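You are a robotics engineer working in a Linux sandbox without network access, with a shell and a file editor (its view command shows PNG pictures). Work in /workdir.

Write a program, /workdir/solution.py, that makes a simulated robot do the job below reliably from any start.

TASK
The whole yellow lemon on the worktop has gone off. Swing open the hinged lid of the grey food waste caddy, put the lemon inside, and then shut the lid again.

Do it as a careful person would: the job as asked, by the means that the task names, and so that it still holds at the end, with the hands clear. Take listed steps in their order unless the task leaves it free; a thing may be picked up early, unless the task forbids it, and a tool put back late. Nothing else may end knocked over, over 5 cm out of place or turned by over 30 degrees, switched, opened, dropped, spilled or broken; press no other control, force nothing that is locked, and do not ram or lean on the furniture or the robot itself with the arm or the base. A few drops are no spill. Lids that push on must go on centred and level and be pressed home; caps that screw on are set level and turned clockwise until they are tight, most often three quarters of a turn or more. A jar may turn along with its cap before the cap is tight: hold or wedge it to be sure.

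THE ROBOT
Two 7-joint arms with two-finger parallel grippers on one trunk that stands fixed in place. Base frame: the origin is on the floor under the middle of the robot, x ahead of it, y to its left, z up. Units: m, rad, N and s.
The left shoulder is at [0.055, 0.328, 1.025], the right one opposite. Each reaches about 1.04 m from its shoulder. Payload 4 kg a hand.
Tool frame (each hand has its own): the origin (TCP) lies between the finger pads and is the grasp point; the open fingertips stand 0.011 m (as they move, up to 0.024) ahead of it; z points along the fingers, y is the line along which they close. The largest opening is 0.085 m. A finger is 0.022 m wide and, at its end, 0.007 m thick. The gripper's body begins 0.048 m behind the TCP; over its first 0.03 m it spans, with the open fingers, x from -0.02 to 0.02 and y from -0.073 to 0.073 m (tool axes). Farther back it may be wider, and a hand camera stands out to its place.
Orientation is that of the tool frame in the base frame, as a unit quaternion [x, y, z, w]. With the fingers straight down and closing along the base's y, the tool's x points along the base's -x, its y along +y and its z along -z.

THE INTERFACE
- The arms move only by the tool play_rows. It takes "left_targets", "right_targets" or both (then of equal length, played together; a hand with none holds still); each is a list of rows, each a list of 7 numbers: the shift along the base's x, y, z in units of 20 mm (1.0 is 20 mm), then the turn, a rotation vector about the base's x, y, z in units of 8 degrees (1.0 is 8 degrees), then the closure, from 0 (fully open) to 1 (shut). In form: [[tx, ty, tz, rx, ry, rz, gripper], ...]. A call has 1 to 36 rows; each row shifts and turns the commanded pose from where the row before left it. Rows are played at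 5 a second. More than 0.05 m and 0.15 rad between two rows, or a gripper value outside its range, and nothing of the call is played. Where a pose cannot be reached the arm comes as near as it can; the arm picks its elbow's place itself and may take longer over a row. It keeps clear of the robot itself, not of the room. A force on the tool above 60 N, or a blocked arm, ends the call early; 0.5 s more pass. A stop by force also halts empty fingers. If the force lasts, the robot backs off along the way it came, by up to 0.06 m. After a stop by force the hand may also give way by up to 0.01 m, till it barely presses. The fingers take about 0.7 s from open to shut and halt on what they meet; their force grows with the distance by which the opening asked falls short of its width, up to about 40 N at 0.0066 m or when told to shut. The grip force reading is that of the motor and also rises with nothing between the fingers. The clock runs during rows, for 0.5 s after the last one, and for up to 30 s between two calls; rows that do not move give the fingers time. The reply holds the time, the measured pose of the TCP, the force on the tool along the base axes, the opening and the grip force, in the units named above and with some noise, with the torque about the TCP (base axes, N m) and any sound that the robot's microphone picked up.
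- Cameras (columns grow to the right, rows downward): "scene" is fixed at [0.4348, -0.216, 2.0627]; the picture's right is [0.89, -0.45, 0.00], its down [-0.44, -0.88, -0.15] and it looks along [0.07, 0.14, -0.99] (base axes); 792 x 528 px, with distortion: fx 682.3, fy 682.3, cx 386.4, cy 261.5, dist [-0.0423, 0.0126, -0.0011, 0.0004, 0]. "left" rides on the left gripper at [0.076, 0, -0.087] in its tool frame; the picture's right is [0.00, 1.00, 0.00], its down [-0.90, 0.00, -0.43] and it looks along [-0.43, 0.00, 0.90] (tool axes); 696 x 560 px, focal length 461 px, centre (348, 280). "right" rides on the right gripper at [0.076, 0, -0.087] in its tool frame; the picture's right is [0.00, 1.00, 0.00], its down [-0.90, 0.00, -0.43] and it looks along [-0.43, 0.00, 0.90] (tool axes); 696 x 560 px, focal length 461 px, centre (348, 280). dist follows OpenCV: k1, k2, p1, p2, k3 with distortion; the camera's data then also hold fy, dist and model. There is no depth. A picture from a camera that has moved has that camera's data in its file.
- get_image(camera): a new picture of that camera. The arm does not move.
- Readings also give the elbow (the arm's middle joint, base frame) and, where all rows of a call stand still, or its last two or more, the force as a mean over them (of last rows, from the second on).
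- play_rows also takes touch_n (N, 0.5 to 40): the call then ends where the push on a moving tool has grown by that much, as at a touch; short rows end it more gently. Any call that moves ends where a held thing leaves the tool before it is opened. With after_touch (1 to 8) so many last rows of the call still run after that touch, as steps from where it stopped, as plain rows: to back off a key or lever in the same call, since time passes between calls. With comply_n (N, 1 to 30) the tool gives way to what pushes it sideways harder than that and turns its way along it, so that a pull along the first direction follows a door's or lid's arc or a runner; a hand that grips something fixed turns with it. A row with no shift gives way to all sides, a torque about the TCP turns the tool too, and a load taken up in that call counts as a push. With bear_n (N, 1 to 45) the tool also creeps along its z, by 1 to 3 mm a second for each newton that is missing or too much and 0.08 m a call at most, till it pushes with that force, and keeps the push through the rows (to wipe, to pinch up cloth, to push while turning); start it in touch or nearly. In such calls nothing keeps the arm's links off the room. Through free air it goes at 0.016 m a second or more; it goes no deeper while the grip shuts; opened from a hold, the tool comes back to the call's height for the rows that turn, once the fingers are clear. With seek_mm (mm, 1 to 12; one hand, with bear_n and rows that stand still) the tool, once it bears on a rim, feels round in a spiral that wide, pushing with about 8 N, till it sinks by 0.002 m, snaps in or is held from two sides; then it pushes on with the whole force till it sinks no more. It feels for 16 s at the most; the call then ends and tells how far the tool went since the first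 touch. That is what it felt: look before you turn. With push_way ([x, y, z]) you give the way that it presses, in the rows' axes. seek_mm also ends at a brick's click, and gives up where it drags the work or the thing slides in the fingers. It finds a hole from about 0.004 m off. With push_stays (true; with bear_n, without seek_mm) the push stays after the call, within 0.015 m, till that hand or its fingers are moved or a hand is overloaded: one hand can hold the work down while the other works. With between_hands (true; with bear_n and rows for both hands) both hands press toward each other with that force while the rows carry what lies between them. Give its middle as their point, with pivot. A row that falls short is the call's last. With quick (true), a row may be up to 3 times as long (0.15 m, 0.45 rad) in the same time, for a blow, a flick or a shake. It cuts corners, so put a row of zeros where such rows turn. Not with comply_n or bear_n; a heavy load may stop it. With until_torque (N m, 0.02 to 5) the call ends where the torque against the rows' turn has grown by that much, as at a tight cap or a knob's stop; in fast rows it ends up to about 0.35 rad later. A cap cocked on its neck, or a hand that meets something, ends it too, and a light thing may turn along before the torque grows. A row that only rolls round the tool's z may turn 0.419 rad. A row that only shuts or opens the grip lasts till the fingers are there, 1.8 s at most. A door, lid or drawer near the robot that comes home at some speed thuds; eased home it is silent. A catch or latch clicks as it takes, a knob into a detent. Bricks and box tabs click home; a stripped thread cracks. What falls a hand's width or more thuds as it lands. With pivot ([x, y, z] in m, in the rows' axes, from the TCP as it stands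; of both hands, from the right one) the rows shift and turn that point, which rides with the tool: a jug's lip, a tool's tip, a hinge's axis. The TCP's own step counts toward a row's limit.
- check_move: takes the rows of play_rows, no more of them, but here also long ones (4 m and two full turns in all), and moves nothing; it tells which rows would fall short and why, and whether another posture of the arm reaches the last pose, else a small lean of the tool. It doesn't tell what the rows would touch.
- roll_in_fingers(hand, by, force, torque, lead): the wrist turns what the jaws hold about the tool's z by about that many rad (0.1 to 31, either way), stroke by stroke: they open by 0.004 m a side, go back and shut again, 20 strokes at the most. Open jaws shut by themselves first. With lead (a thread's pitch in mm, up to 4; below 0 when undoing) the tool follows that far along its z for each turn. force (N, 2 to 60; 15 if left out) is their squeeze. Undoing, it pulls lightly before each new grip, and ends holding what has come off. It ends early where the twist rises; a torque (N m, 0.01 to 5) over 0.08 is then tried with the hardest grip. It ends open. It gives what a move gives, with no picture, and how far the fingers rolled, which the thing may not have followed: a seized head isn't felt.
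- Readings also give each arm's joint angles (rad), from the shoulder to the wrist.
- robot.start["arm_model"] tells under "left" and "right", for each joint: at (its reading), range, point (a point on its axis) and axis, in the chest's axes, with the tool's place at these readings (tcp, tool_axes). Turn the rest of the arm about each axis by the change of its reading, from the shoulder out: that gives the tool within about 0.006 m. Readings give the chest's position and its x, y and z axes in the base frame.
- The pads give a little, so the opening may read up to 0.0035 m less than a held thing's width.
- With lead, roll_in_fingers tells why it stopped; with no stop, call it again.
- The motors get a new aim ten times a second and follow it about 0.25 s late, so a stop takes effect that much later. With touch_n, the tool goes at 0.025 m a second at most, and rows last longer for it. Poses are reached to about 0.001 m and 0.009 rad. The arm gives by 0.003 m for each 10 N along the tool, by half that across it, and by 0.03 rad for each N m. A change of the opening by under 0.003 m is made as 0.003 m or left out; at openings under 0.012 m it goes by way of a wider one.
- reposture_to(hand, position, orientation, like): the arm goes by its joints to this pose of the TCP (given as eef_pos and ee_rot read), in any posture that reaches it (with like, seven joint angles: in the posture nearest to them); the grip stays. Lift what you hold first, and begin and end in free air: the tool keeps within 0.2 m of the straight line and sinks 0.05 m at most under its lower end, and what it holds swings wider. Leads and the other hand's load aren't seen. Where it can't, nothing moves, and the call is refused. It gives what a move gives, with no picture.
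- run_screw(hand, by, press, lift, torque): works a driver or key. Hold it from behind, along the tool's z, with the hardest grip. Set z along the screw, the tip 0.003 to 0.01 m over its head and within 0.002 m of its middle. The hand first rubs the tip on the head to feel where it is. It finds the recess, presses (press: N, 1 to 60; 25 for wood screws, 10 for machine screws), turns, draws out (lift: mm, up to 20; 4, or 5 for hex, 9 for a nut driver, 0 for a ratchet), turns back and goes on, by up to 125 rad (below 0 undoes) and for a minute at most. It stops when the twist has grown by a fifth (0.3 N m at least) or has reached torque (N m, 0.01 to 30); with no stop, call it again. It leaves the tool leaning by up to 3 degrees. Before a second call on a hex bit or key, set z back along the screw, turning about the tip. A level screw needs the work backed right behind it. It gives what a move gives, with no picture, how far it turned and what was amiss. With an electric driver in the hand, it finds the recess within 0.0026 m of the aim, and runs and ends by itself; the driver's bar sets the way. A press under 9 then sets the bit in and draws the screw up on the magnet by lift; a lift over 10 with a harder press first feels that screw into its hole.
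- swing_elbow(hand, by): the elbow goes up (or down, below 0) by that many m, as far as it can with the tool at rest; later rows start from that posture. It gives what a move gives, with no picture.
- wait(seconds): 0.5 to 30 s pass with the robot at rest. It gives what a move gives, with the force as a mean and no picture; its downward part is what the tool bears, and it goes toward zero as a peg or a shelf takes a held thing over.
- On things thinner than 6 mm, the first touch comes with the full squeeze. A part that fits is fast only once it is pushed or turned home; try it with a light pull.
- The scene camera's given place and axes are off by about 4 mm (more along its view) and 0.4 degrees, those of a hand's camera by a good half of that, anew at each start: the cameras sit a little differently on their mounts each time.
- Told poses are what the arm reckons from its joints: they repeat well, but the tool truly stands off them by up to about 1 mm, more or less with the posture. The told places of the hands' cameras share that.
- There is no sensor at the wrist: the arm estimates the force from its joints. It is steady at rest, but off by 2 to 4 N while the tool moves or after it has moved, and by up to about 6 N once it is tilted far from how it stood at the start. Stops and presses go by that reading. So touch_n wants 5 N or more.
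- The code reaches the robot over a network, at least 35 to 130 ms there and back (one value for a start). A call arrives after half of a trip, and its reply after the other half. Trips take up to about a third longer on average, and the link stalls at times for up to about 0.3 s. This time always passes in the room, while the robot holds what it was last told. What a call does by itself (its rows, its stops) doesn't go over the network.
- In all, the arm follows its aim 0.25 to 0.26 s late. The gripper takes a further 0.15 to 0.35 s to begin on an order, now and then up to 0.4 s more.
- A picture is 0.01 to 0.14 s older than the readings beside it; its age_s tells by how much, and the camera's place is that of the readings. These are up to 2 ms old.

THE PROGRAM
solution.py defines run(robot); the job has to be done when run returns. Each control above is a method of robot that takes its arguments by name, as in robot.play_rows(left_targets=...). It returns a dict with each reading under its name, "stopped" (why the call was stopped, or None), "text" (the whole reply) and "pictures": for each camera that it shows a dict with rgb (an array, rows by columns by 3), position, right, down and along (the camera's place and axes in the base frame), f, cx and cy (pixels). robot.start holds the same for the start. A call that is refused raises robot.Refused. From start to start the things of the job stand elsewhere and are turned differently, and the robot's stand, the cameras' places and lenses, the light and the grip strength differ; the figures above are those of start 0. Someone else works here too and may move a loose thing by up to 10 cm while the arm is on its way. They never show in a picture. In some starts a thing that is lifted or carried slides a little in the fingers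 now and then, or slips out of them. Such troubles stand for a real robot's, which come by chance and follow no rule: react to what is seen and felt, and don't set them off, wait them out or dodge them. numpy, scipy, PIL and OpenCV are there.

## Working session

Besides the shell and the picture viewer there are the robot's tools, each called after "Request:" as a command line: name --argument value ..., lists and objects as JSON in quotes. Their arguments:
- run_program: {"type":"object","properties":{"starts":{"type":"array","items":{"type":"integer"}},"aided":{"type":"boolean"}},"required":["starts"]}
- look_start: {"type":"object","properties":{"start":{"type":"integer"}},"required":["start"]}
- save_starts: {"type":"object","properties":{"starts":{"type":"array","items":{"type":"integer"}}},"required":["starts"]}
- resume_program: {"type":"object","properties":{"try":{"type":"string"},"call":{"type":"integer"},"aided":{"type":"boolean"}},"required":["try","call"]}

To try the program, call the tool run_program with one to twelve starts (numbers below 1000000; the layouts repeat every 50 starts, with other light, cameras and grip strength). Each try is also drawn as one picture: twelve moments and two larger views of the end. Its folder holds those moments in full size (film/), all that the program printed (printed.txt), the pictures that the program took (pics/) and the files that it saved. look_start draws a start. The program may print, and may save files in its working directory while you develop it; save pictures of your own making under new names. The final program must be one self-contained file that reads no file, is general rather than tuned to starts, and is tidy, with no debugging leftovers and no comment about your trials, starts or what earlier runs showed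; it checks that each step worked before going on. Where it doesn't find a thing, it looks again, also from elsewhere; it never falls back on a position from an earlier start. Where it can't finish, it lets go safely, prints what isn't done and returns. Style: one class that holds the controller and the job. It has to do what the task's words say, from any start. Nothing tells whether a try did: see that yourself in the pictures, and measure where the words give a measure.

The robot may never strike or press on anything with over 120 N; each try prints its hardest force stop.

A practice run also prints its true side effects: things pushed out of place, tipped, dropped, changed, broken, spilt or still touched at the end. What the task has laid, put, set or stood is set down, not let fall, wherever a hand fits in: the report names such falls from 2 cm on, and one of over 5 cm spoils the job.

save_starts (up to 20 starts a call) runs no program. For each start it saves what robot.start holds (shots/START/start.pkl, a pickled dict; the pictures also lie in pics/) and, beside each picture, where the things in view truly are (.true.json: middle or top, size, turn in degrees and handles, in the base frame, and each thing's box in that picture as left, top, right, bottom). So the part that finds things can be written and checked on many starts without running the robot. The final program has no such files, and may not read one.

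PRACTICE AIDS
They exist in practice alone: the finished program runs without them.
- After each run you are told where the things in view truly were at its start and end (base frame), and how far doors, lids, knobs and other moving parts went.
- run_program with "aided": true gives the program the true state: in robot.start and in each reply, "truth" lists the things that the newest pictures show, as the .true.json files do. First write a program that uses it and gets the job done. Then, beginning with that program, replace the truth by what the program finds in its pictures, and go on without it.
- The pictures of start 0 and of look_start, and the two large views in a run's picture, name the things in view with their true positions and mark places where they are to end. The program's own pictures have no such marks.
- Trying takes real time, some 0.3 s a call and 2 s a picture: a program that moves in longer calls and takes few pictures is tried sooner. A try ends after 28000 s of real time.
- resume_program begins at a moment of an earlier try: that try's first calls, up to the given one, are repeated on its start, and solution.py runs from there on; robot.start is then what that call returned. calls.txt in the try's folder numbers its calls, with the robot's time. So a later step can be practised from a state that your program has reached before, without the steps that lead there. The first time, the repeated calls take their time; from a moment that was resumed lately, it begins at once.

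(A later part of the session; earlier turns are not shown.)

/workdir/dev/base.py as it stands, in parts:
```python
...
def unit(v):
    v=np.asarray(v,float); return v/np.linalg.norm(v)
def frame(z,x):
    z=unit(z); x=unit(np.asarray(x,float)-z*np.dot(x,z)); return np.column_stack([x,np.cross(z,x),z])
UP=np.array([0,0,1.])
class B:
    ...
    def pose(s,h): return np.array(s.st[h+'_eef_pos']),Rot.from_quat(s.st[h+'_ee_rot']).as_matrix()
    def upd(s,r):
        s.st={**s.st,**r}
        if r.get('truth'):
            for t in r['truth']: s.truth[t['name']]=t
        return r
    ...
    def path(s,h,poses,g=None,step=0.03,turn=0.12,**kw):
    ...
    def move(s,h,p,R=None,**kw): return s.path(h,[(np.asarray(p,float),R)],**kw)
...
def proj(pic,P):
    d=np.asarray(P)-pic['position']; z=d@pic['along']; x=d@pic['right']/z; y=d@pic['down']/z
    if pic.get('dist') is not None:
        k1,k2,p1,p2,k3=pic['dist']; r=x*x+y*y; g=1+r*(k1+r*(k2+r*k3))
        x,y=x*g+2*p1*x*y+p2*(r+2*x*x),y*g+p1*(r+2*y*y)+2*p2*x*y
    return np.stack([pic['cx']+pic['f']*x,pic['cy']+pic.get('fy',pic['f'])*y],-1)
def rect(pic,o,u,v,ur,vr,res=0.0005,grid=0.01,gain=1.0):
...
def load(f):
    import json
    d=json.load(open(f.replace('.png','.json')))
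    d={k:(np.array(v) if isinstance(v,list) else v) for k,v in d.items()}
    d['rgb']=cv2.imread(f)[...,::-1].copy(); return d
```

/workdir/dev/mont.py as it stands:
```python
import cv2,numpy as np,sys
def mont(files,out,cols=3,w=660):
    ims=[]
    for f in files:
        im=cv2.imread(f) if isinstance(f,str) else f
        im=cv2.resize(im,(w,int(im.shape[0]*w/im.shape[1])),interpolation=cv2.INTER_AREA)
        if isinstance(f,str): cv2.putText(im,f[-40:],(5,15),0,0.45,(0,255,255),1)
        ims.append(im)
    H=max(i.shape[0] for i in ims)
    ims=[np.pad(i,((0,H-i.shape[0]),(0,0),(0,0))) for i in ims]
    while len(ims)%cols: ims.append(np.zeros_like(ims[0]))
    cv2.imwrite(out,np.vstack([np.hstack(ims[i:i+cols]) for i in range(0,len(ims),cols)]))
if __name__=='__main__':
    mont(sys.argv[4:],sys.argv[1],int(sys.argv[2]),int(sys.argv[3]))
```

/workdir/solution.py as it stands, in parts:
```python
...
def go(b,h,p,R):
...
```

```bash
cd /workdir && grep -E " lid |STOP" runs/008_start2/printed.txt; ls runs/008_start2/pics/*right.png | tr '\n' ' '; R=runs/008_start2/pics; python3 dev/mont.py dev/m0.png 3 600 $(ls $R/*right.png | sed -n '3p;7p;10p;14p;19p') $(ls $R/*scene.png | tail -1)
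```

```text
pre lid -0.0 [0.654, 0.153, 1.089] 0
in lid -0.0 [0.654, 0.153, 1.089] 0
0 lid -0.0 [0.654, 0.153, 1.089] 0
2 lid 1.5 [0.654, 0.153, 1.089] 0
5 lid 4.4 [0.654, 0.153, 1.089] 0
10 lid 9.2 [0.654, 0.153, 1.089] 0
20 lid 19.4 [0.654, 0.153, 1.089] 0
10 lid 9.8 [0.654, 0.153, 1.089] 0
60 lid 58.9 [0.654, 0.153, 1.089] 0
50 lid 48.9 [0.654, 0.153, 1.089] 0
70 lid 69.9 [0.654, 0.153, 1.089] 0
80 lid 80.0 [0.654, 0.153, 1.089] 0
85 lid 85.1 [0.654, 0.153, 1.089] 0
90 lid 108.0 [0.654, 0.153, 1.089] 0
95 lid 108.0 [0.654, 0.153, 1.089] 0
100 lid 108.0 [0.654, 0.153, 1.089] 0
70 lid 108.0 [0.654, 0.153, 1.089] 0
look lid 108.0 [0.654, 0.153, 1.089] 0
runs/008_start2/pics/000_right.png runs/008_start2/pics/006_right.png runs/008_start2/pics/009_right.png runs/008_start2/pics/012_right.png runs/008_start2/pics/015_right.png runs/008_start2/pics/018_right.png runs/008_start2/pics/021_right.png runs/008_start2/pics/024_right.png runs/008_start2/pics/027_right.png runs/008_start2/pics/030_right.png runs/008_start2/pics/033_right.png runs/008_start2/pics/036_right.png runs/008_start2/pics/039_right.png runs/008_start2/pics/042_right.png runs/008_start2/pics/045_right.png runs/008_start2/pics/048_right.png runs/008_start2/pics/051_right.png runs/008_start2/pics/054_right.png runs/008_start2/pics/057_right.png 
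```

View /workdir/dev/m0.png

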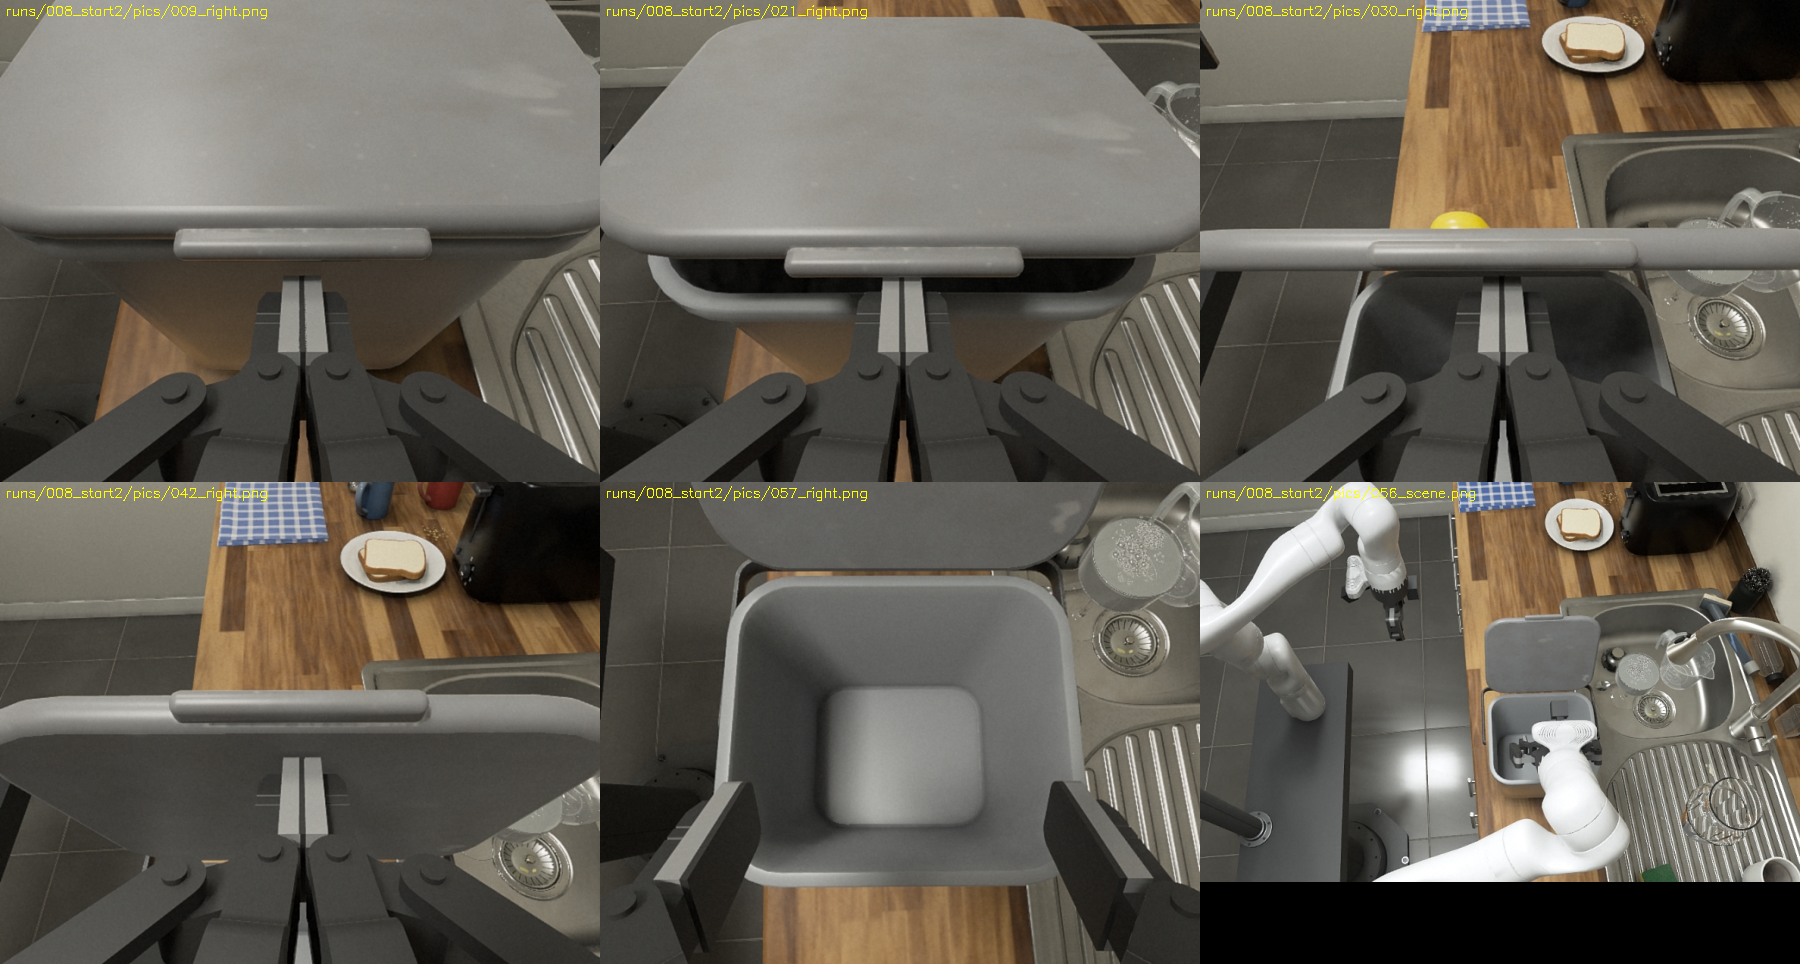

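```bash
cd /workdir && python3 - <<'E'
import sys; sys.path.insert(0,'/workdir/dev')
from base import *
from mont import mont
c=np.array([0.649,0.058,0.9]); f=unit([-0.05,-1,0]); s=np.cross(UP,f)
ims=[]
pic=load('/workdir/runs/008_start2/pics/057_right.png'); print(pic['position'])
ims.append(rect(pic,c+UP*0.188,s,f,(-.13,.13),(-.13,.13),res=0.0003,gain=0.8))
ims.append(rect(pic,c+UP*0.003,s,f,(-.13,.13),(-.13,.13),res=0.0003,gain=0.8))
mont(ims,'/workdir/dev/m0.png',2,867)
E
grep -i -E "sound|thud|click" runs/008_start2/printed.txt
```

```text
[0.6465 0.0098 1.3259]
```

View /workdir/dev/m0.png

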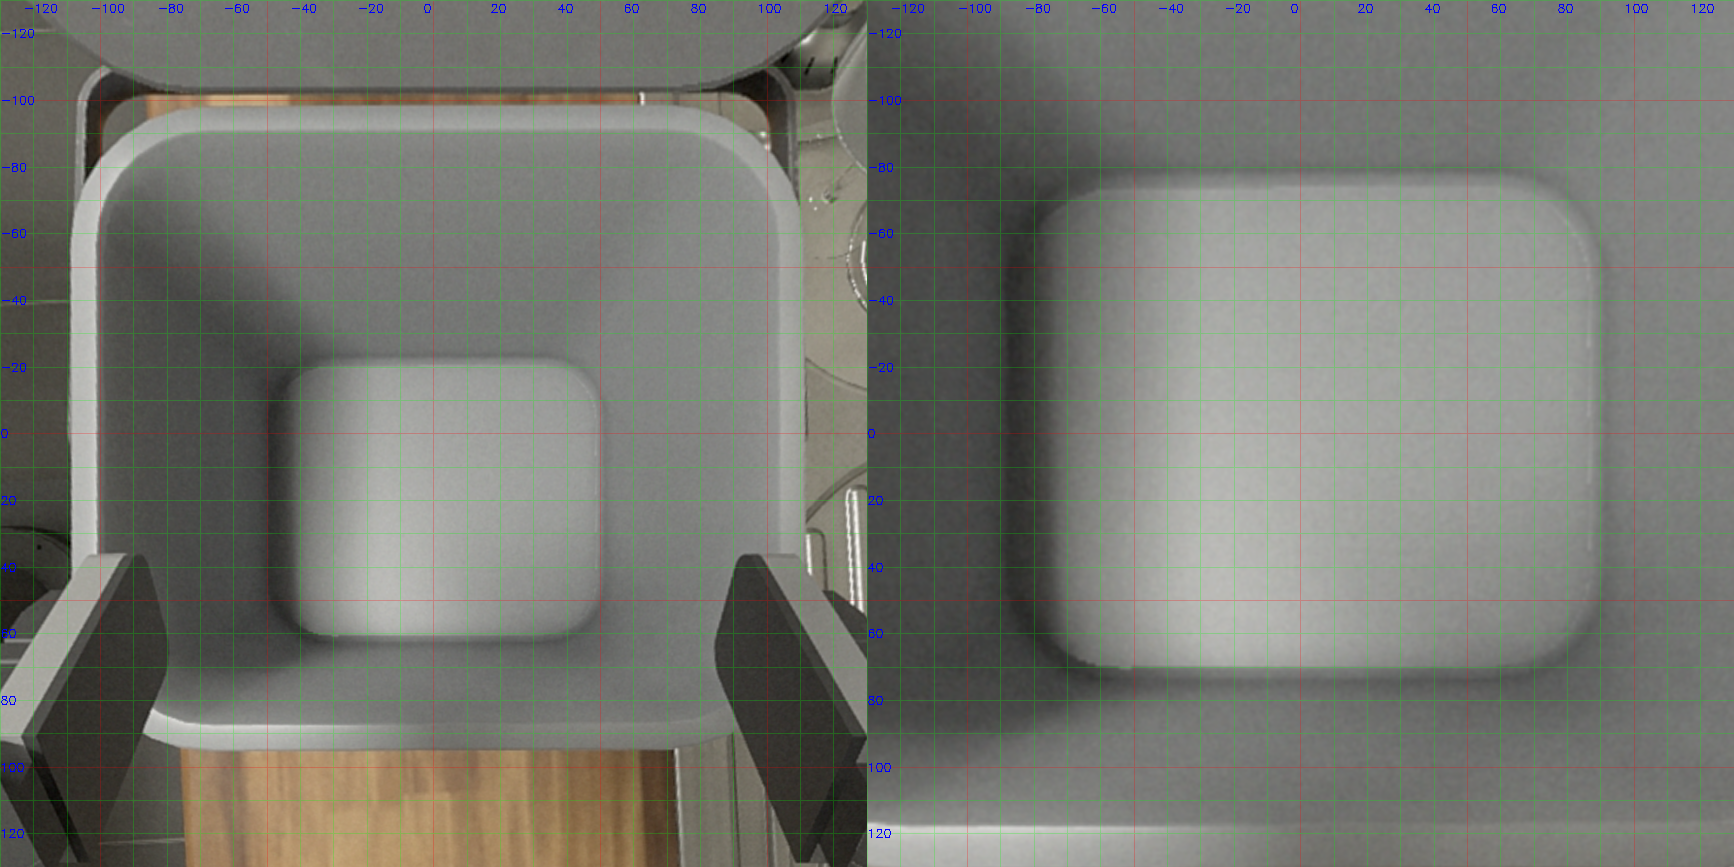

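```bash
cd /workdir && tail -3 runs/008_start2/calls.txt; cat dev/base.py > solution.py; cat >> solution.py <<'E'
def run(robot):
    b=B(robot)
    d=pickle.load(open('/workdir/shots/2/start.pkl','rb')) if False else None
    print('arm_model' in robot.start)
    c=np.array([0.649,0.058,0.9]); f=unit([-0.05,-1,0]); s=np.cross(UP,f)
    def rep(t,cam='left'):
        b.pic('scene'); b.pic(cam); print(t,b.truth['lemon'],b.truth['food waste caddy']['centre'],b.st['left_gripper_width'],b.st['left_grasp_force'])
    b.move('right',[0.45,-0.35,1.25])
    lem=np.array([0.606,0.3,0.928])
    R=frame(-UP,[1,0,0])
    b.move('left',b.pose('left')[0]+UP*0.1)
    b.move('left',[0.45,0.36,1.2],frame(-UP,[0,-1,0]) if b.st['left_joint angles'][6]<0 else frame(-UP,[0,1,0]))
    b.move('left',[0.5,0.36,1.15],R)
    b.move('left',lem+UP*0.12,R); rep('above')
    b.move('left',lem+UP*0.012,R); rep('at')
    r=b.move('left',lem+UP*0.012,R,g=1); print(r['text']); rep('grip')
    b.move('left',lem+UP*0.05,R); rep('lift')
    r=b.move('left',lem+UP*0.005,R,step=0.004,touch_n=6); print(r['text']); rep('down')
    b.move('left',b.pose('left')[0],R,g=0.15); rep('open')
    b.move('left',lem+UP*0.12,R,g=0); b.upd(robot.wait(seconds=3)); rep('above')
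    lem=np.array(b.truth['lemon']['centre'])
    b.move('left',lem+UP*0.012,R)
    b.move('left',lem+UP*0.012,R,g=1)
    b.move('left',[0.5,0.3,1.2],R)
    b.move('left',[0.45,0.06,1.2],R)
    b.move('left',c-0.021*s+UP*0.25,frame(-UP,s)); rep('over')
    r=b.move('left',c-0.021*s+UP*0.12,frame(-UP,s),step=0.01); rep('in')
    r=b.move('left',c-0.021*s+UP*0.12,g=0.15); print(r['text']); r=b.upd(robot.wait(seconds=1)); print(r['text']); rep('rel')
    b.move('left',c-0.021*s+UP*0.3); rep('out')
E
```

```text
54 47.0 s play_rows
55 47.1 s get_image
56 47.2 s get_image
```

Request:
resume_program --try "runs/008_start2" --call 56 --aided true

```text
start 2: the program ran to its end; ended at 80 s after 46 calls; force stops 0; side effects: none; picture: runs/009_start2/film.png
truly, at the start (base frame, m): food waste caddy lid middle [0.649, 0.057, 1.095], turned to -0.0 degrees (shut 0.0, open 108.0); lemon middle [0.606, 0.3, 0.928]; food waste caddy middle [0.649, 0.058, 0.994], turned -3.0 degrees; food waste caddy handle middle [0.654, 0.152, 1.053], turned to -94.0 degrees (shut -94.0, open 94.0)
truly, at the end (base frame, m): food waste caddy lid middle [0.655, 0.188, 1.179], turned to 108.0 degrees (shut 0.0, open 108.0); lemon middle [0.606, 0.3, 0.928]; food waste caddy middle [0.649, 0.058, 0.994], turned -3.0 degrees; food waste caddy handle middle [0.654, 0.151, 1.053], turned to -94.0 degrees (shut -94.0, open 94.0)
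truly, parts that move: food waste caddy lid turns from 0 (shut) to 108 (open) degrees: -0 at the start, -0 to 108 on the way, 108 at the end; food waste caddy handle turns from -94 (shut) to 94 (open) degrees: -94 at the start, -94 to -94 on the way, -94 at the end; spray rocker turns from 12 (shut) to 0 (open) degrees: 0 at the start, 0 to 0 on the way, 0 at the end; spray head slides from 0 (shut) to 150 (open) mm: -0 at the start, -0 to -0 on the way, -0 at the end; pause button slides from 3 (shut) to 0 (open) mm: -0 at the start, -0 to -0 on the way, -0 at the end; tap spout turns from -29 (shut) to 75 (open) degrees: -29.3 at the start, -29.3 to -29.3 on the way, -29.3 at the end
2 1.1715] err [-0.2066  0.2842  0.1515] rot err 0.000 F [-0.7, -1.6, -1.6] w 0.0729 t 77.3 q [-2.314, -0.766, -1.016, 1.358, -0.791, 2.051, -3.06]
time_s: 77.3
left_eef_pos: [0.4214, 0.3432, 1.1715]
left_ee_rot: [-0.438, 0.898, 0.0, 0.032]
left_wrist_force: [-0.7, -1.6, -1.6]
left_ft_torque: [0.17, 0.08, -0.05]
left_gripper_width: 0.0729
left_grasp_force: 0.0
left_joint angles: [-2.314, -0.766, -1.016, 1.358, -0.791, 2.051, -3.06]
left_elbow: [0.2539, 0.107, 1.3241]
left hand out of reach, approached as far as the arm can: row 1 (row 1: joint 6, 7 at its end (1 is at the shoulder); short by 0.019 m and 0.0 rad)
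right_eef_pos: [0.4493, -0.3504, 1.2501]
right_ee_rot: [0.688, 0.654, 0.231, -0.215]
right_wrist_force: [0.8, 0.2, 2.5]
right_ft_torque: [-0.22, -0.17, -0.01]
right_gripper_width: 0.0851
right_grasp_force: 0.0
right_joint angles: [-0.724, 0.323, -0.365, 1.035, -0.539, 1.96, 1.716]
right_elbow: [0.1552, -0.4209, 1.4248]
left joints allow a turn about the tool's z of: [6.283, 0.0]
chest position: [-0.0, 0.0, 1.0248]
chest axes: [[1.0, 0.0, 0.0], [0.0, 1.0, 0.0], [0.0, 0.0, 1.0]]
time_s: 79.0
left_eef_pos: [0.4215, 0.3432, 1.1715]
left_ee_rot: [-0.438, 0.899, 0.001, 0.032]
left_wrist_force: [-0.8, -1.4, -1.6]
left_mean force: [-0.82, -1.52, -1.52]
left_ft_torque: [0.14, 0.08, -0.06]
left_gripper_width: 0.0729
left_grasp_force: 0.1
left_joint angles: [-2.314, -0.766, -1.016, 1.358, -0.791, 2.051, -3.06]
left_elbow: [0.2539, 0.107, 1.3241]
right_eef_pos: [0.4493, -0.3504, 1.2501]
right_ee_rot: [0.688, 0.654, 0.231, -0.215]
right_wrist_force: [0.8, 0.2, 2.6]
right_mean force: [0.81, 0.16, 2.6]
right_ft_torque: [-0.21, -0.18, 0.01]
right_gripper_width: 0.0851
right_grasp_force: 0.1
right_joint angles: [-0.724, 0.323, -0.365, 1.035, -0.539, 1.96, 1.716]
right_elbow: [0.1552, -0.4209, 1.4248]
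chest position: [-0.0, 0.0, 1.0248]
chest axes: [[1.0, 0.0, 0.0], [0.0, 1.0, 0.0], [0.0, 0.0, 1.0]]
rel {'name': 'lemon', 'centre': [0.606, 0.3, 0.928], 'corners': [[0.653, 0.298, 0.929], [0.61, 0.329, 0.926], [0.568, 0.302, 0.928], [0.598, 0.272, 0.93]], 'top_z': 0.957} [0.649, 0.058, 0.994] 0.0729 0.1
left at [0.4231 0.3409 1.1705] err [-0.2049  0.2819 -0.0295] rot err 0.000 F [-1.1, -0.1, -0.7] w 0.0729 t 79.9 q [-2.311, -0.77, -1.021, 1.358, -0.794, 2.049, -3.058]
out {'name': 'lemon', 'centre': [0.606, 0.3, 0.928], 'corners': [[0.653, 0.298, 0.929], [0.61, 0.329, 0.926], [0.568, 0.302, 0.928], [0.598, 0.272, 0.93]], 'top_z': 0.957} [0.649, 0.058, 0.994] 0.0729 0.0
```

```bash
cd /workdir && python3 - <<'E'
s=open('solution.py').read()
s=s.replace("""    b.move('left',[0.45,0.36,1.2],frame(-UP,[0,-1,0]) if b.st['left_joint angles'][6]<0 else frame(-UP,[0,1,0]))
    b.move('left',[0.5,0.36,1.15],R)
""","""    go(b,'left',np.array([0.5,0.36,1.2]),R)
""").replace("print(r['text'])","print([l for l in r['text'].split('\\n') if not l.startswith(('right','chest','left_e','left_j','left_f'))])")
open('solution.py','w').write(s)
E
head -1 runs/009_start2/printed.txt
```

```text
True
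```

Request:
resume_program --try "runs/008_start2" --call 56 --aided true

```text
start 2: the program ran to its end; ended at 99 s after 42 calls; force stops 0; side effects: none; picture: runs/010_start2/film.png
truly, at the start (base frame, m): food waste caddy lid middle [0.649, 0.057, 1.095], turned to -0.0 degrees (shut 0.0, open 108.0); lemon middle [0.606, 0.3, 0.928]; food waste caddy middle [0.649, 0.058, 0.994], turned -3.0 degrees; food waste caddy handle middle [0.654, 0.152, 1.053], turned to -94.0 degrees (shut -94.0, open 94.0)
truly, at the end (base frame, m): food waste caddy lid middle [0.655, 0.188, 1.179], turned to 108.0 degrees (shut 0.0, open 108.0); lemon middle [0.624, 0.051, 0.932]; food waste caddy middle [0.649, 0.058, 0.994], turned -3.0 degrees; food waste caddy handle middle [0.654, 0.151, 1.053], turned to -94.0 degrees (shut -94.0, open 94.0); spray rocker middle [0.947, 0.216, 1.151], turned to 0.0 degrees (shut 12.0, open 0.0); spray head middle [0.963, 0.204, 1.139], slid to -0.0 (shut 0.0, open 0.15); pause button middle [0.956, 0.21, 1.177], slid to -0.0 (shut 0.003, open 0.0); cut glass carafe middle [0.994, -0.11, 0.994], turned -82.0 degrees; sponge middle [0.875, -0.24, 0.914]; coupe glass middle [0.934, 0.271, 0.837], turned -90.0 degrees
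truly, parts that move: food waste caddy lid turns from 0 (shut) to 108 (open) degrees: -0 at the start, -0 to 108 on the way, 108 at the end; food waste caddy handle turns from -94 (shut) to 94 (open) degrees: -94 at the start, -94 to -94 on the way, -94 at the end; spray rocker turns from 12 (shut) to 0 (open) degrees: 0 at the start, 0 to 0 on the way, 0 at the end; pause button slides from 3 (shut) to 0 (open) mm: -0 at the start, -0 to -0 on the way, -0 at the end; spray head slides from 0 (shut) to 150 (open) mm: -0 at the start, -0 to -0 on the way, -0 at the end; strainer knob slides from 0 (shut) to 4 (open) mm: 0 at the start, 0 to 0 on the way, 0 at the end
8, 0.994] 0.0851 0.1
left at [0.6057 0.2998 0.9389] err [-0.0003 -0.0002 -0.0011] rot err 0.006 F [2.8, 0.3, 1.4] w 0.0851 t 80.5 q [-0.023, 0.658, -0.136, 1.278, 0.086, 1.218, -0.115]
left at [0.6069 0.3004 0.9414] err [0.0009 0.0004 0.0014] rot err 0.004 F [0.5, -0.4, 1.5] w 0.0522 t 82.3 q [-0.024, 0.651, -0.136, 1.283, 0.086, 1.211, -0.115]
left at [0.4996 0.3    1.1993] err [-0.0004  0.     -0.0007] rot err 0.003 F [1.3, 0.6, -3.7] w 0.0514 t 85.0 q [-0.019, 0.339, -0.141, 0.955, 0.047, 1.848, -0.103]
left at [0.4495 0.0593 1.2006] err [-0.0005 -0.0007  0.0006] rot err 0.003 F [-0.7, 0.8, -1.9] w 0.0514 t 87.5 q [0.503, 0.447, -0.22, 0.794, 0.103, 1.909, -0.67]
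left at [0.5685 0.0611 1.1683] err [-0.0595  0.0021  0.0183] rot err 0.028 F [-0.4, 1.1, -1.5] w 0.0514 t 89.7 q [0.506, 0.775, 0.141, 0.286, -0.115, 2.065, -0.433]
over {'name': 'lemon', 'centre': [0.568, 0.061, 1.155], 'corners': [[0.602, 0.075, 1.154], [0.54, 0.082, 1.156], [0.539, 0.044, 1.151], [0.6, 0.043, 1.157]], 'top_z': 1.184} [0.649, 0.058, 0.994] 0.0514 27.1
left at [0.6275 0.06   1.0196] err [-0.0005  0.001  -0.0004] rot err 0.007 F [-0.7, -0.2, -1.2] w 0.0514 t 93.7 q [0.478, 0.843, 0.127, 0.649, -0.101, 1.651, -0.349]
in {'name': 'lemon', 'centre': [0.627, 0.059, 1.006], 'corners': [[0.659, 0.076, 1.006], [0.599, 0.081, 1.008], [0.597, 0.043, 1.003], [0.658, 0.04, 1.008]], 'top_z': 1.036} [0.649, 0.058, 0.994] 0.0514 27.5
left at [0.6285 0.0583 1.0192] err [ 0.0005 -0.0007 -0.0008] rot err 0.000 F [-1.6, -0.6, -0.7] w 0.0729 t 95.2 q [0.478, 0.85, 0.127, 0.639, -0.103, 1.656, -0.351]
['time_s: 95.2', 'left_wrist_force: [-1.6, -0.6, -0.7]', 'left_gripper_width: 0.0729', 'left_grasp_force: 0.0', "left joints allow a turn about the tool's z of: [3.665, -2.793]"]
['time_s: 96.7', 'left_wrist_force: [-1.5, -0.8, -0.5]', 'left_mean force: [-1.51, -0.75, -0.55]', 'left_gripper_width: 0.0729', 'left_grasp_force: 0.1']
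rel {'name': 'lemon', 'centre': [0.624, 0.051, 0.932], 'corners': [[0.67, 0.049, 0.932], [0.619, 0.08, 0.935], [0.585, 0.054, 0.933], [0.633, 0.023, 0.931]], 'top_z': 0.961} [0.649, 0.058, 0.994] 0.0729 0.1
left at [0.6273 0.0595 1.0964] err [-0.0007  0.0005 -0.1036] rot err 0.000 F [-0.6, -0.6, -1.8] w 0.0729 t 98.6 q [0.447, 0.977, 0.126, 0.106, -0.124, 2.054, -0.382]
out {'name': 'lemon', 'centre': [0.624, 0.051, 0.932], 'corners': [[0.67, 0.049, 0.932], [0.619, 0.08, 0.935], [0.585, 0.054, 0.933], [0.633, 0.023, 0.931]], 'top_z': 0.961} [0.649, 0.058, 0.994] 0.0729 0.0
```

```bash
cd /workdir && python3 - <<'E'
import sys; sys.path.insert(0,'/workdir/dev')
from base import *
from mont import mont
ims=[]
for s,h in ((0,'left'),(3,'right'),(7,'left'),(12,'right')):
    d=pickle.load(open(f'shots/{s}/start.pkl','rb')); pic=d['pictures'][h]
    p=np.array(d[h+'_eef_pos']); R=Rot.from_quat(d[h+'_ee_rot']).as_matrix(); w=d[h+'_gripper_width']
    print(R.T@(pic['position']-p), R.T@pic['along'],w,pic['f'])
    im=cv2.resize((255*(pic['rgb'][...,::-1]/255.)**0.6).astype(np.uint8),None,fx=3,fy=3,interpolation=cv2.INTER_CUBIC)
    for sg in(-1,1):
        for x in(-.011,.011):
            for y in (0,.0075):
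                for z in (.011,-.0265):
                    u=(proj(pic,p+R@[x,sg*(w/2+y),z])+0.0)*3+1
                    cv2.circle(im,(int(u[0]),int(u[1])),3,(0,0,255),-1)
    ims.append(np.hstack([im[1000:,200:680],im[1000:,1450:1930]]))
mont(ims,'dev/m0.png',2,960)
E
```

```text
[ 0.076  -0.002  -0.0872] [-0.4305  0.0019  0.9026] 0.0853 460.9
[ 0.0744 -0.0006 -0.0874] [-0.4279  0.0007  0.9039] 0.0853 460.9
[ 0.0737 -0.0004 -0.087 ] [-0.4312  0.0015  0.9022] 0.0852 460.9
[ 0.0754  0.0008 -0.0873] [-0.4299  0.      0.9028] 0.0852 460.9
```

View /workdir/dev/m0.png

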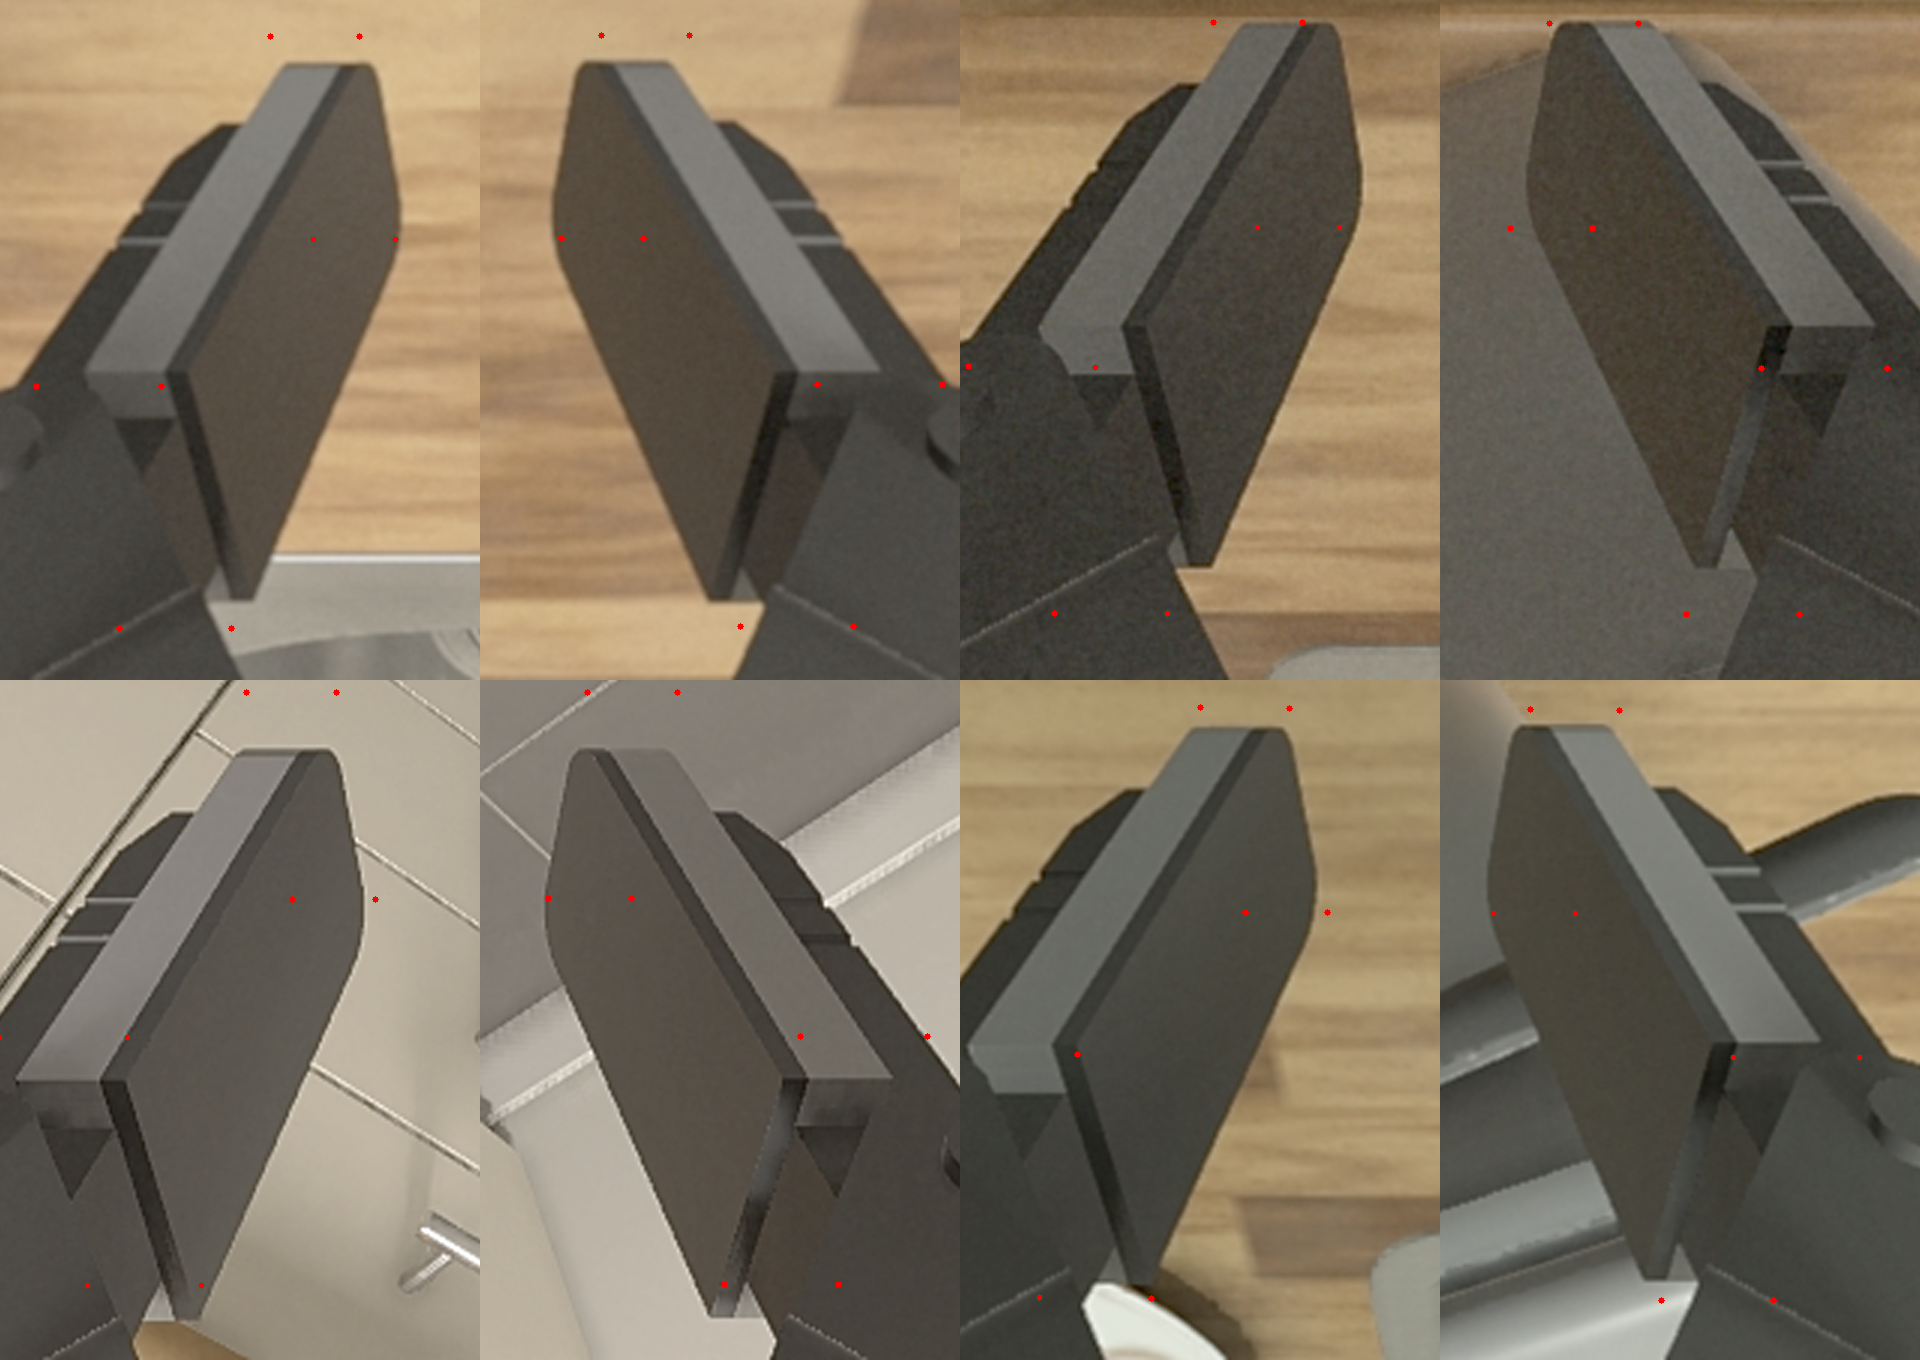

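```bash
cd /workdir && cat > dev/vis0.py <<'E'
import sys,json,time; sys.path.insert(0,'/workdir/dev')
from base import *
from mont import mont
from scipy.ndimage import map_coordinates
from scipy.optimize import minimize
def sample(im,uv):
    sh=uv.shape[:-1]; m=uv.reshape(-1,uv.shape[-2],2).astype(np.float32)
    return cv2.remap(im,m[...,0],m[...,1],cv2.INTER_LINEAR).reshape(*sh,-1)
def grads(pic,sig):
    im=cv2.GaussianBlur(np.sqrt(pic['rgb'].astype(np.float32)/255),(0,0),sig)
    return [cv2.Sobel(im,cv2.CV_32F,1-k,k)*sig/8 for k in (0,1)]
def support(pic,G,P,T):
    a=proj(pic,P); t=proj(pic,P+1e-3*T)-a; t/=np.linalg.norm(t,axis=-1,keepdims=True)+1e-9
    gx,gy=sample(G[0],a),sample(G[1],a)
    across=np.linalg.norm(gx*t[...,1:]-gy*t[...,:1],axis=-1); along=np.linalg.norm(gx*t[...,:1]+gy*t[...,1:],axis=-1)
    g=np.maximum(across-along,0)
    return g/(g+0.03)
def cem(cost,spread,x,rounds=12,n=200):
    rng=np.random.default_rng(0); C=np.diag(spread**2)
    for _ in range(rounds):
        X=rng.multivariate_normal(x,C,n); X[0]=x
        c=cost(X); E=X[np.argsort(c)[:n//8]]
        d=E-x; C=0.3*C+0.7*d.T@d/len(d); x=E.mean(0)
    return x
def fit(pic,P,T,o,spread,sigs,k=0.002,start=None):
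    x=np.zeros(6); sp=spread.copy()
    for sig in sigs:
        G=grads(pic,sig)
        def cost(X):
            R=Rot.from_rotvec(X[:,3:]).as_matrix().transpose(0,2,1)
            return -support(pic,G,(P-o)@R+o+X[:,None,:3],T@R).mean(1)+k*((X/spread)**2).sum(1)
        x=cem(cost,sp,x); sp=sp*0.5
    R=Rot.from_rotvec(x[3:]).as_matrix()
    return x,support(pic,G,(P-o)@R.T+o+x[:3],T@R.T)
def lines(segs):
    P=[];T=[]
    for a,b,n in segs:
        P.append(np.linspace(a,b,n)); T.append(np.tile(unit(np.subtract(b,a)),(n,1)))
    return np.vstack(P),np.vstack(T)
SEG=[((.011,.00125,-.024),(.011,.00125,.006),8),((.011,.0076,-.024),(.011,.0076,.006),8),((-.011,0,-.024),(-.011,0,.006),8),((-.007,0,.011),(.007,0,.011),6),
 ((.011,.002,-.0265),(.011,.007,-.0265),5),((.0101,.001,.0101),(.0101,.007,.0101),6),((-.009,0,-.0265),(.009,0,-.0265),6)]
def pads(w):
    P,T=lines(SEG); P=P+[0,w/2,0]; m=np.array([1,-1,1])
    return np.vstack([P,P*m]),np.vstack([T,T*m])
if __name__=='__main__':
    out=[];ims=[]
    for s in range(30):
        d=pickle.load(open(f'shots/{s}/start.pkl','rb'))
        for h in('left','right'):
            pic=d['pictures'][h]; p=np.array(d[h+'_eef_pos']); R=Rot.from_quat(d[h+'_ee_rot']).as_matrix(); w=d[h+'_gripper_width']
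            loc=dict(pic,position=R.T@(pic['position']-p),**{k:R.T@pic[k] for k in('right','down','along')})
            P,T=pads(w); t=time.time()
            x,g=fit(loc,P,T,loc['position'],np.array([.002]*3+[.004]*3),(4,2,1))
            Q=(P-loc['position'])@Rot.from_rotvec(x[3:]).as_matrix().T+loc['position']+x[:3]
            told=loc['position']-[.076,0,-.087]
            out.append([*x*1000,*(Q-P).mean(0)*1000,*told*1000,g.mean()])
            print(s,h,np.round(out[-1],2),'%.1f'%(time.time()-t)) if s<6 else 0
            if s<4:
                im=cv2.resize((255*(pic['rgb'][...,::-1]/255.)**0.6).astype(np.uint8),None,fx=3,fy=3,interpolation=cv2.INTER_CUBIC)
                for u in proj(loc,Q)*3+1: cv2.circle(im,(int(round(u[0])),int(round(u[1]))),2,(0,0,255),-1)
                ims.append(np.hstack([im[1000:,200:680],im[1000:,1450:1930]]))
    out=np.array(out); print(out.mean(0),out.std(0),out[:,-1].min(),sep='\n'); print([np.corrcoef(out[:,6+i],out[:,9+i])[0,1] for i in range(3)])
    mont(ims[:2],'dev/m0.png',2,960)
E
python3 dev/vis0.py
```

```text
0 left [-2.47 -0.66  3.69 -2.08 -5.09 -1.39 -2.87 -0.4   3.32  0.02 -1.95 -0.15  0.58] 0.2
0 right [ 0.71  0.07 -0.69 -0.12 -2.73 -4.09  0.49  0.37 -0.88 -0.4  -0.7  -0.1   0.46] 0.2
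1 left [  3.93  -0.7   -1.16   0.26 -11.57   2.1    3.02  -0.87  -2.     0.83  -0.7    0.05   0.53] 0.1
1 right [ 4.48  0.64 -6.49 -1.78 -9.59  2.48  3.72  0.6  -7.18  0.33 -0.65 -0.35  0.5 ] 0.2
2 left [ -1.26  -1.03   0.89  -0.7  -10.39   0.1   -2.07  -0.98   0.17  -2.37   0.1   -0.05   0.56] 0.2
2 right [ 2.49  0.62 -4.33  0.55  5.14 -0.25  2.9   0.59 -3.97 -1.48  0.07 -0.65  0.53] 0.1
3 left [ 0.42 -0.85  2.07  0.31 -5.64 -0.1  -0.02 -0.87  1.67 -1.5  -1.7  -0.2   0.59] 0.1
3 right [ 0.43  1.51  2.73 -0.11  2.04 -2.81  0.6   1.71  2.88 -1.58 -0.6  -0.35  0.53] 0.1
4 left [-0.59  1.61  2.62  0.73 -7.6  -3.62 -1.19  1.81  2.07  0.93  1.25 -0.05  0.58] 0.1
4 right [ 2.86  0.13 -3.12 -0.72 -2.28  4.01  2.68 -0.1  -3.29  0.13  0.25 -0.35  0.51] 0.1
5 left [ -2.74  -1.05  -1.09  -0.09 -12.02   3.25  -3.68  -1.27  -1.93  -2.43   0.19   0.15   0.57] 0.1
5 right [-1.74 -1.27  3.01 -0.18 -9.05  1.1  -2.45 -1.34  2.37 -1.    0.12 -0.4   0.54] 0.1
[ 0.26    0.008   0.6291 -0.0307 -6.3763  0.441  -0.2413 -0.0211  0.1723 -0.4143  0.117  -0.1569  0.5365]
[1.852  1.7219 2.6913 1.7127 4.4527 2.4531 1.9547 1.789  2.6783 1.0224 1.0178 0.2146 0.046 ]
0.29953663810143916
[np.float64(0.3472483328150188), np.float64(0.5905686695240966), np.float64(0.1682306298080584)]
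```

View /workdir/dev/m0.png

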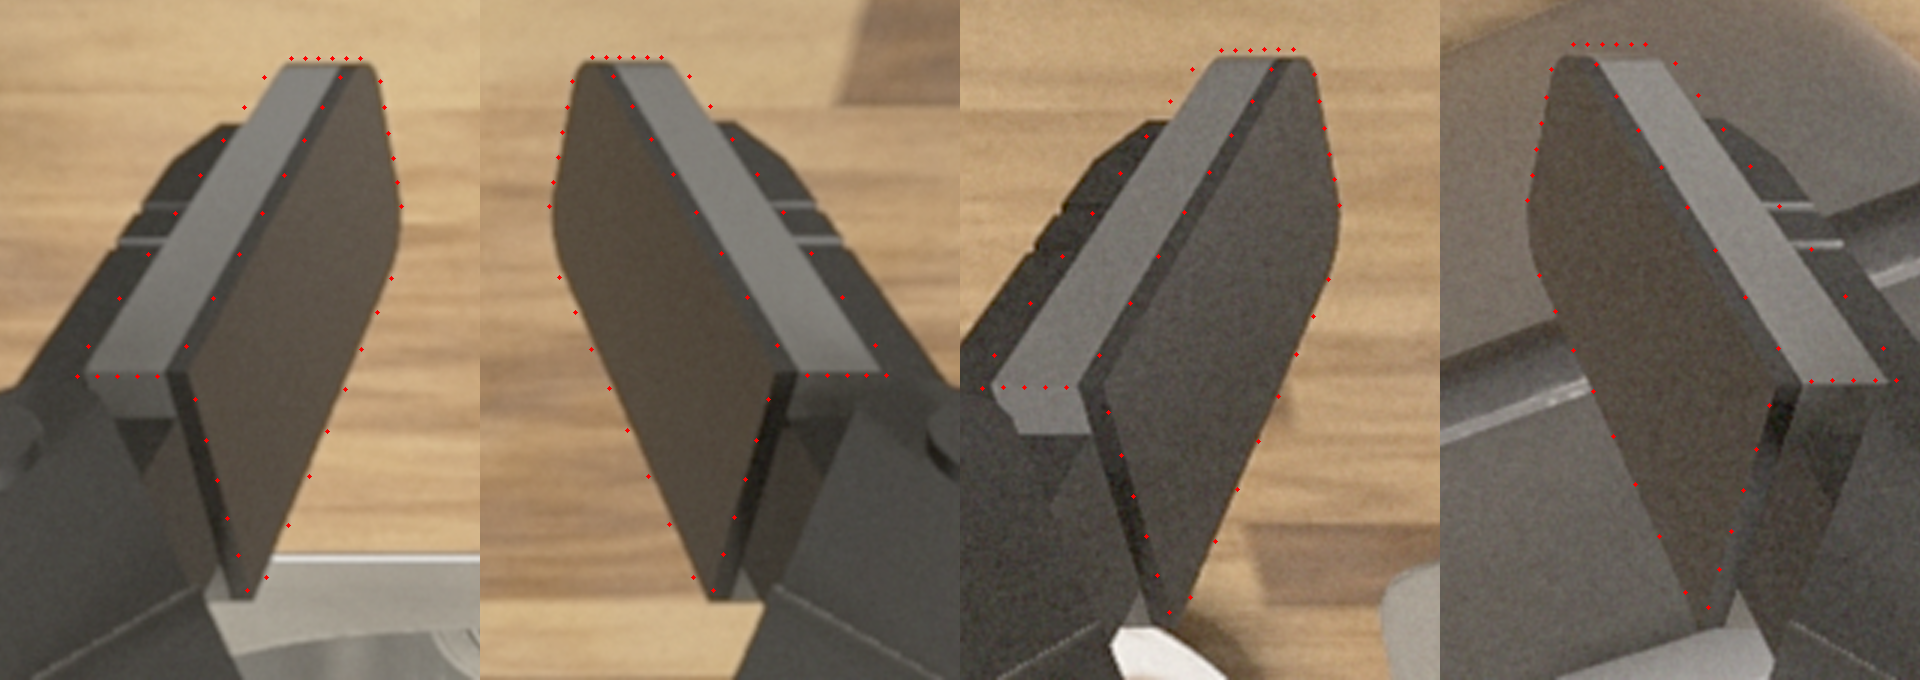

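```bash
cd /workdir && cat > dev/vis1.py <<'E'
from vis0 import *
o=pickle.load(open('/workdir/runs/008_start2/calls.pkl','rb')) if 0 else None
D=[]
for s in range(30):
    d=pickle.load(open(f'/workdir/shots/{s}/start.pkl','rb'))
    for h in('left','right'):
        pic=d['pictures'][h]; p=np.array(d[h+'_eef_pos']); R=Rot.from_quat(d[h+'_ee_rot']).as_matrix(); w=d[h+'_gripper_width']
        loc=dict(pic,position=R.T@(pic['position']-p),**{k:R.T@pic[k] for k in('right','down','along')})
        D.append((loc,w,grads(loc,1.2)))
def model(m,w):
    hw,y0,y1,y2,zt,zr,c=m/1000
    S=[((hw,y1,-.024),(hw,y1,.005),8),((hw,y2,-.024),(hw,y2,.005),8),((-hw,y0,-.024),(-hw,y0,.005),8),((-.007,y0,zt),(.007,y0,zt),6),
     ((hw,.002,zr),(hw,.006,zr),5),((hw-c,.001,zt-c),(hw-c,.006,zt-c),6),((-.009,y0,zr),(.009,y0,zr),6)]
    P,T=lines(S); P=P+[0,w/2,0]; k=np.array([1,-1,1])
    return np.vstack([P,P*k]),np.vstack([T,T*k])
m=np.array([11,0,1.3,6.6,11,-26.5,1.2])
for it in range(5):
    X=[];gs=[]
    for loc,w,G in D:
        P,T=model(m,w); x,g=fit(loc,P,T,loc['position'],np.array([.002]*3+[.004]*3),(4,2,1)); X.append(x); gs.append(g.mean())
    X=np.array(X); print(m,X.mean(0)*1000,X.std(0)*1000,np.mean(gs),np.min(gs))
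    def cost(m):
        t=0
        for (loc,w,G),x in zip(D,X):
            P,T=model(m,w); R=Rot.from_rotvec(x[3:]).as_matrix(); o=loc['position']
            t-=support(loc,G,(P-o)@R.T+o+x[:3],T@R.T).mean()
        return t
    m=minimize(cost,m,method='Nelder-Mead',options=dict(maxfev=200,initial_simplex=np.vstack([m,m+0.3*np.eye(7)]))).x
o=pickle.load(open('/workdir/runs/007_start1/hand.pkl','rb'))
E
cd dev && python3 vis1.py; python3 - <<'E'
import sys; sys.path.insert(0,'/workdir/dev')
from base import *
import re
# told camera pose against told tool pose within one run
d=pickle.load(open('/workdir/shots/2/start.pkl','rb'))
for h in ('left','right'):
    pic=d['pictures'][h]; p=np.array(d[h+'_eef_pos']); R=Rot.from_quat(d[h+'_ee_rot']).as_matrix()
    print(R.T@(pic['position']-p),R.T@pic['along'])
f=unit([0.644-0.654,-0.043-0.153,0]); ph=np.radians(30); R=frame(-f*np.cos(ph)-UP*np.sin(ph),UP)
L=[l for l in open('/workdir/runs/008_start2/printed.txt') if l.startswith('right at')][1:]
for k,l in enumerate(L[:8]):
    p=np.array([float(x) for x in re.search(r'\[(.*?)\]',l).group(1).split()]); pic=load('/workdir/runs/008_start2/pics/%03d_right.png'%(6+3*k))
    C=np.column_stack([pic['right'],pic['down'],pic['along']]); T=np.column_stack([[0,1,0],[-.902,0,-.4317],[-.4317,0,.902]])
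    print((C@T.T).T@(pic['position']-p))
E
```

```text
[ 11.    0.    1.3   6.6  11.  -26.5   1.2] [ 0.1242  0.003   0.3027  0.1626 -2.3446  0.5917] [1.9418 1.7716 2.851  1.7815 1.4622 1.9829] 0.7042142188229953 0.6373518770370177
[ 10.8355   0.0123   1.6176   6.7129  10.9407 -26.3437   1.241 ] [ 0.0126 -0.0321  0.2055 -0.0018 -0.8758  0.4165] [1.9429 1.776  2.8549 1.6759 1.3852 1.9394] 0.7217565154293182 0.6537468381429179
[ 10.8311   0.0138   1.6188   6.7166  10.9293 -26.3374   1.2363] [ 0.0098 -0.033   0.2008 -0.     -0.8283  0.406 ] [1.9457 1.7745 2.854  1.6734 1.4052 1.9532] 0.7217557290665614 0.6537106561787991
[ 10.8317   0.0151   1.6166   6.7117  10.9101 -26.3356   1.2287] [ 0.0067 -0.0345  0.1957 -0.009  -0.7695  0.4002] [1.9447 1.7742 2.8548 1.6936 1.3962 1.9447] 0.7217458504601985 0.6538163487880325
[ 10.8333   0.0151   1.6173   6.7101  10.9011 -26.3347   1.2277] [ 0.0045 -0.0325  0.1931  0.0016 -0.741   0.4098] [1.9455 1.7747 2.8535 1.6829 1.4048 1.947 ] 0.7217537831575416 0.6537941702983149
[ 0.0736  0.0001 -0.087 ] [-0.4296 -0.0015  0.903 ]
[ 0.0745  0.0001 -0.0876] [-0.4295 -0.0002  0.9031]
[ 0.0758  0.0011 -0.0868]
[ 0.0759  0.0006 -0.0871]
[ 0.0761  0.0012 -0.0871]
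[ 0.0763  0.001  -0.0869]
[ 0.076   0.001  -0.0868]
[ 0.076   0.0009 -0.087 ]
[ 0.0764  0.0009 -0.087 ]
[ 0.076   0.0013 -0.087 ]
```

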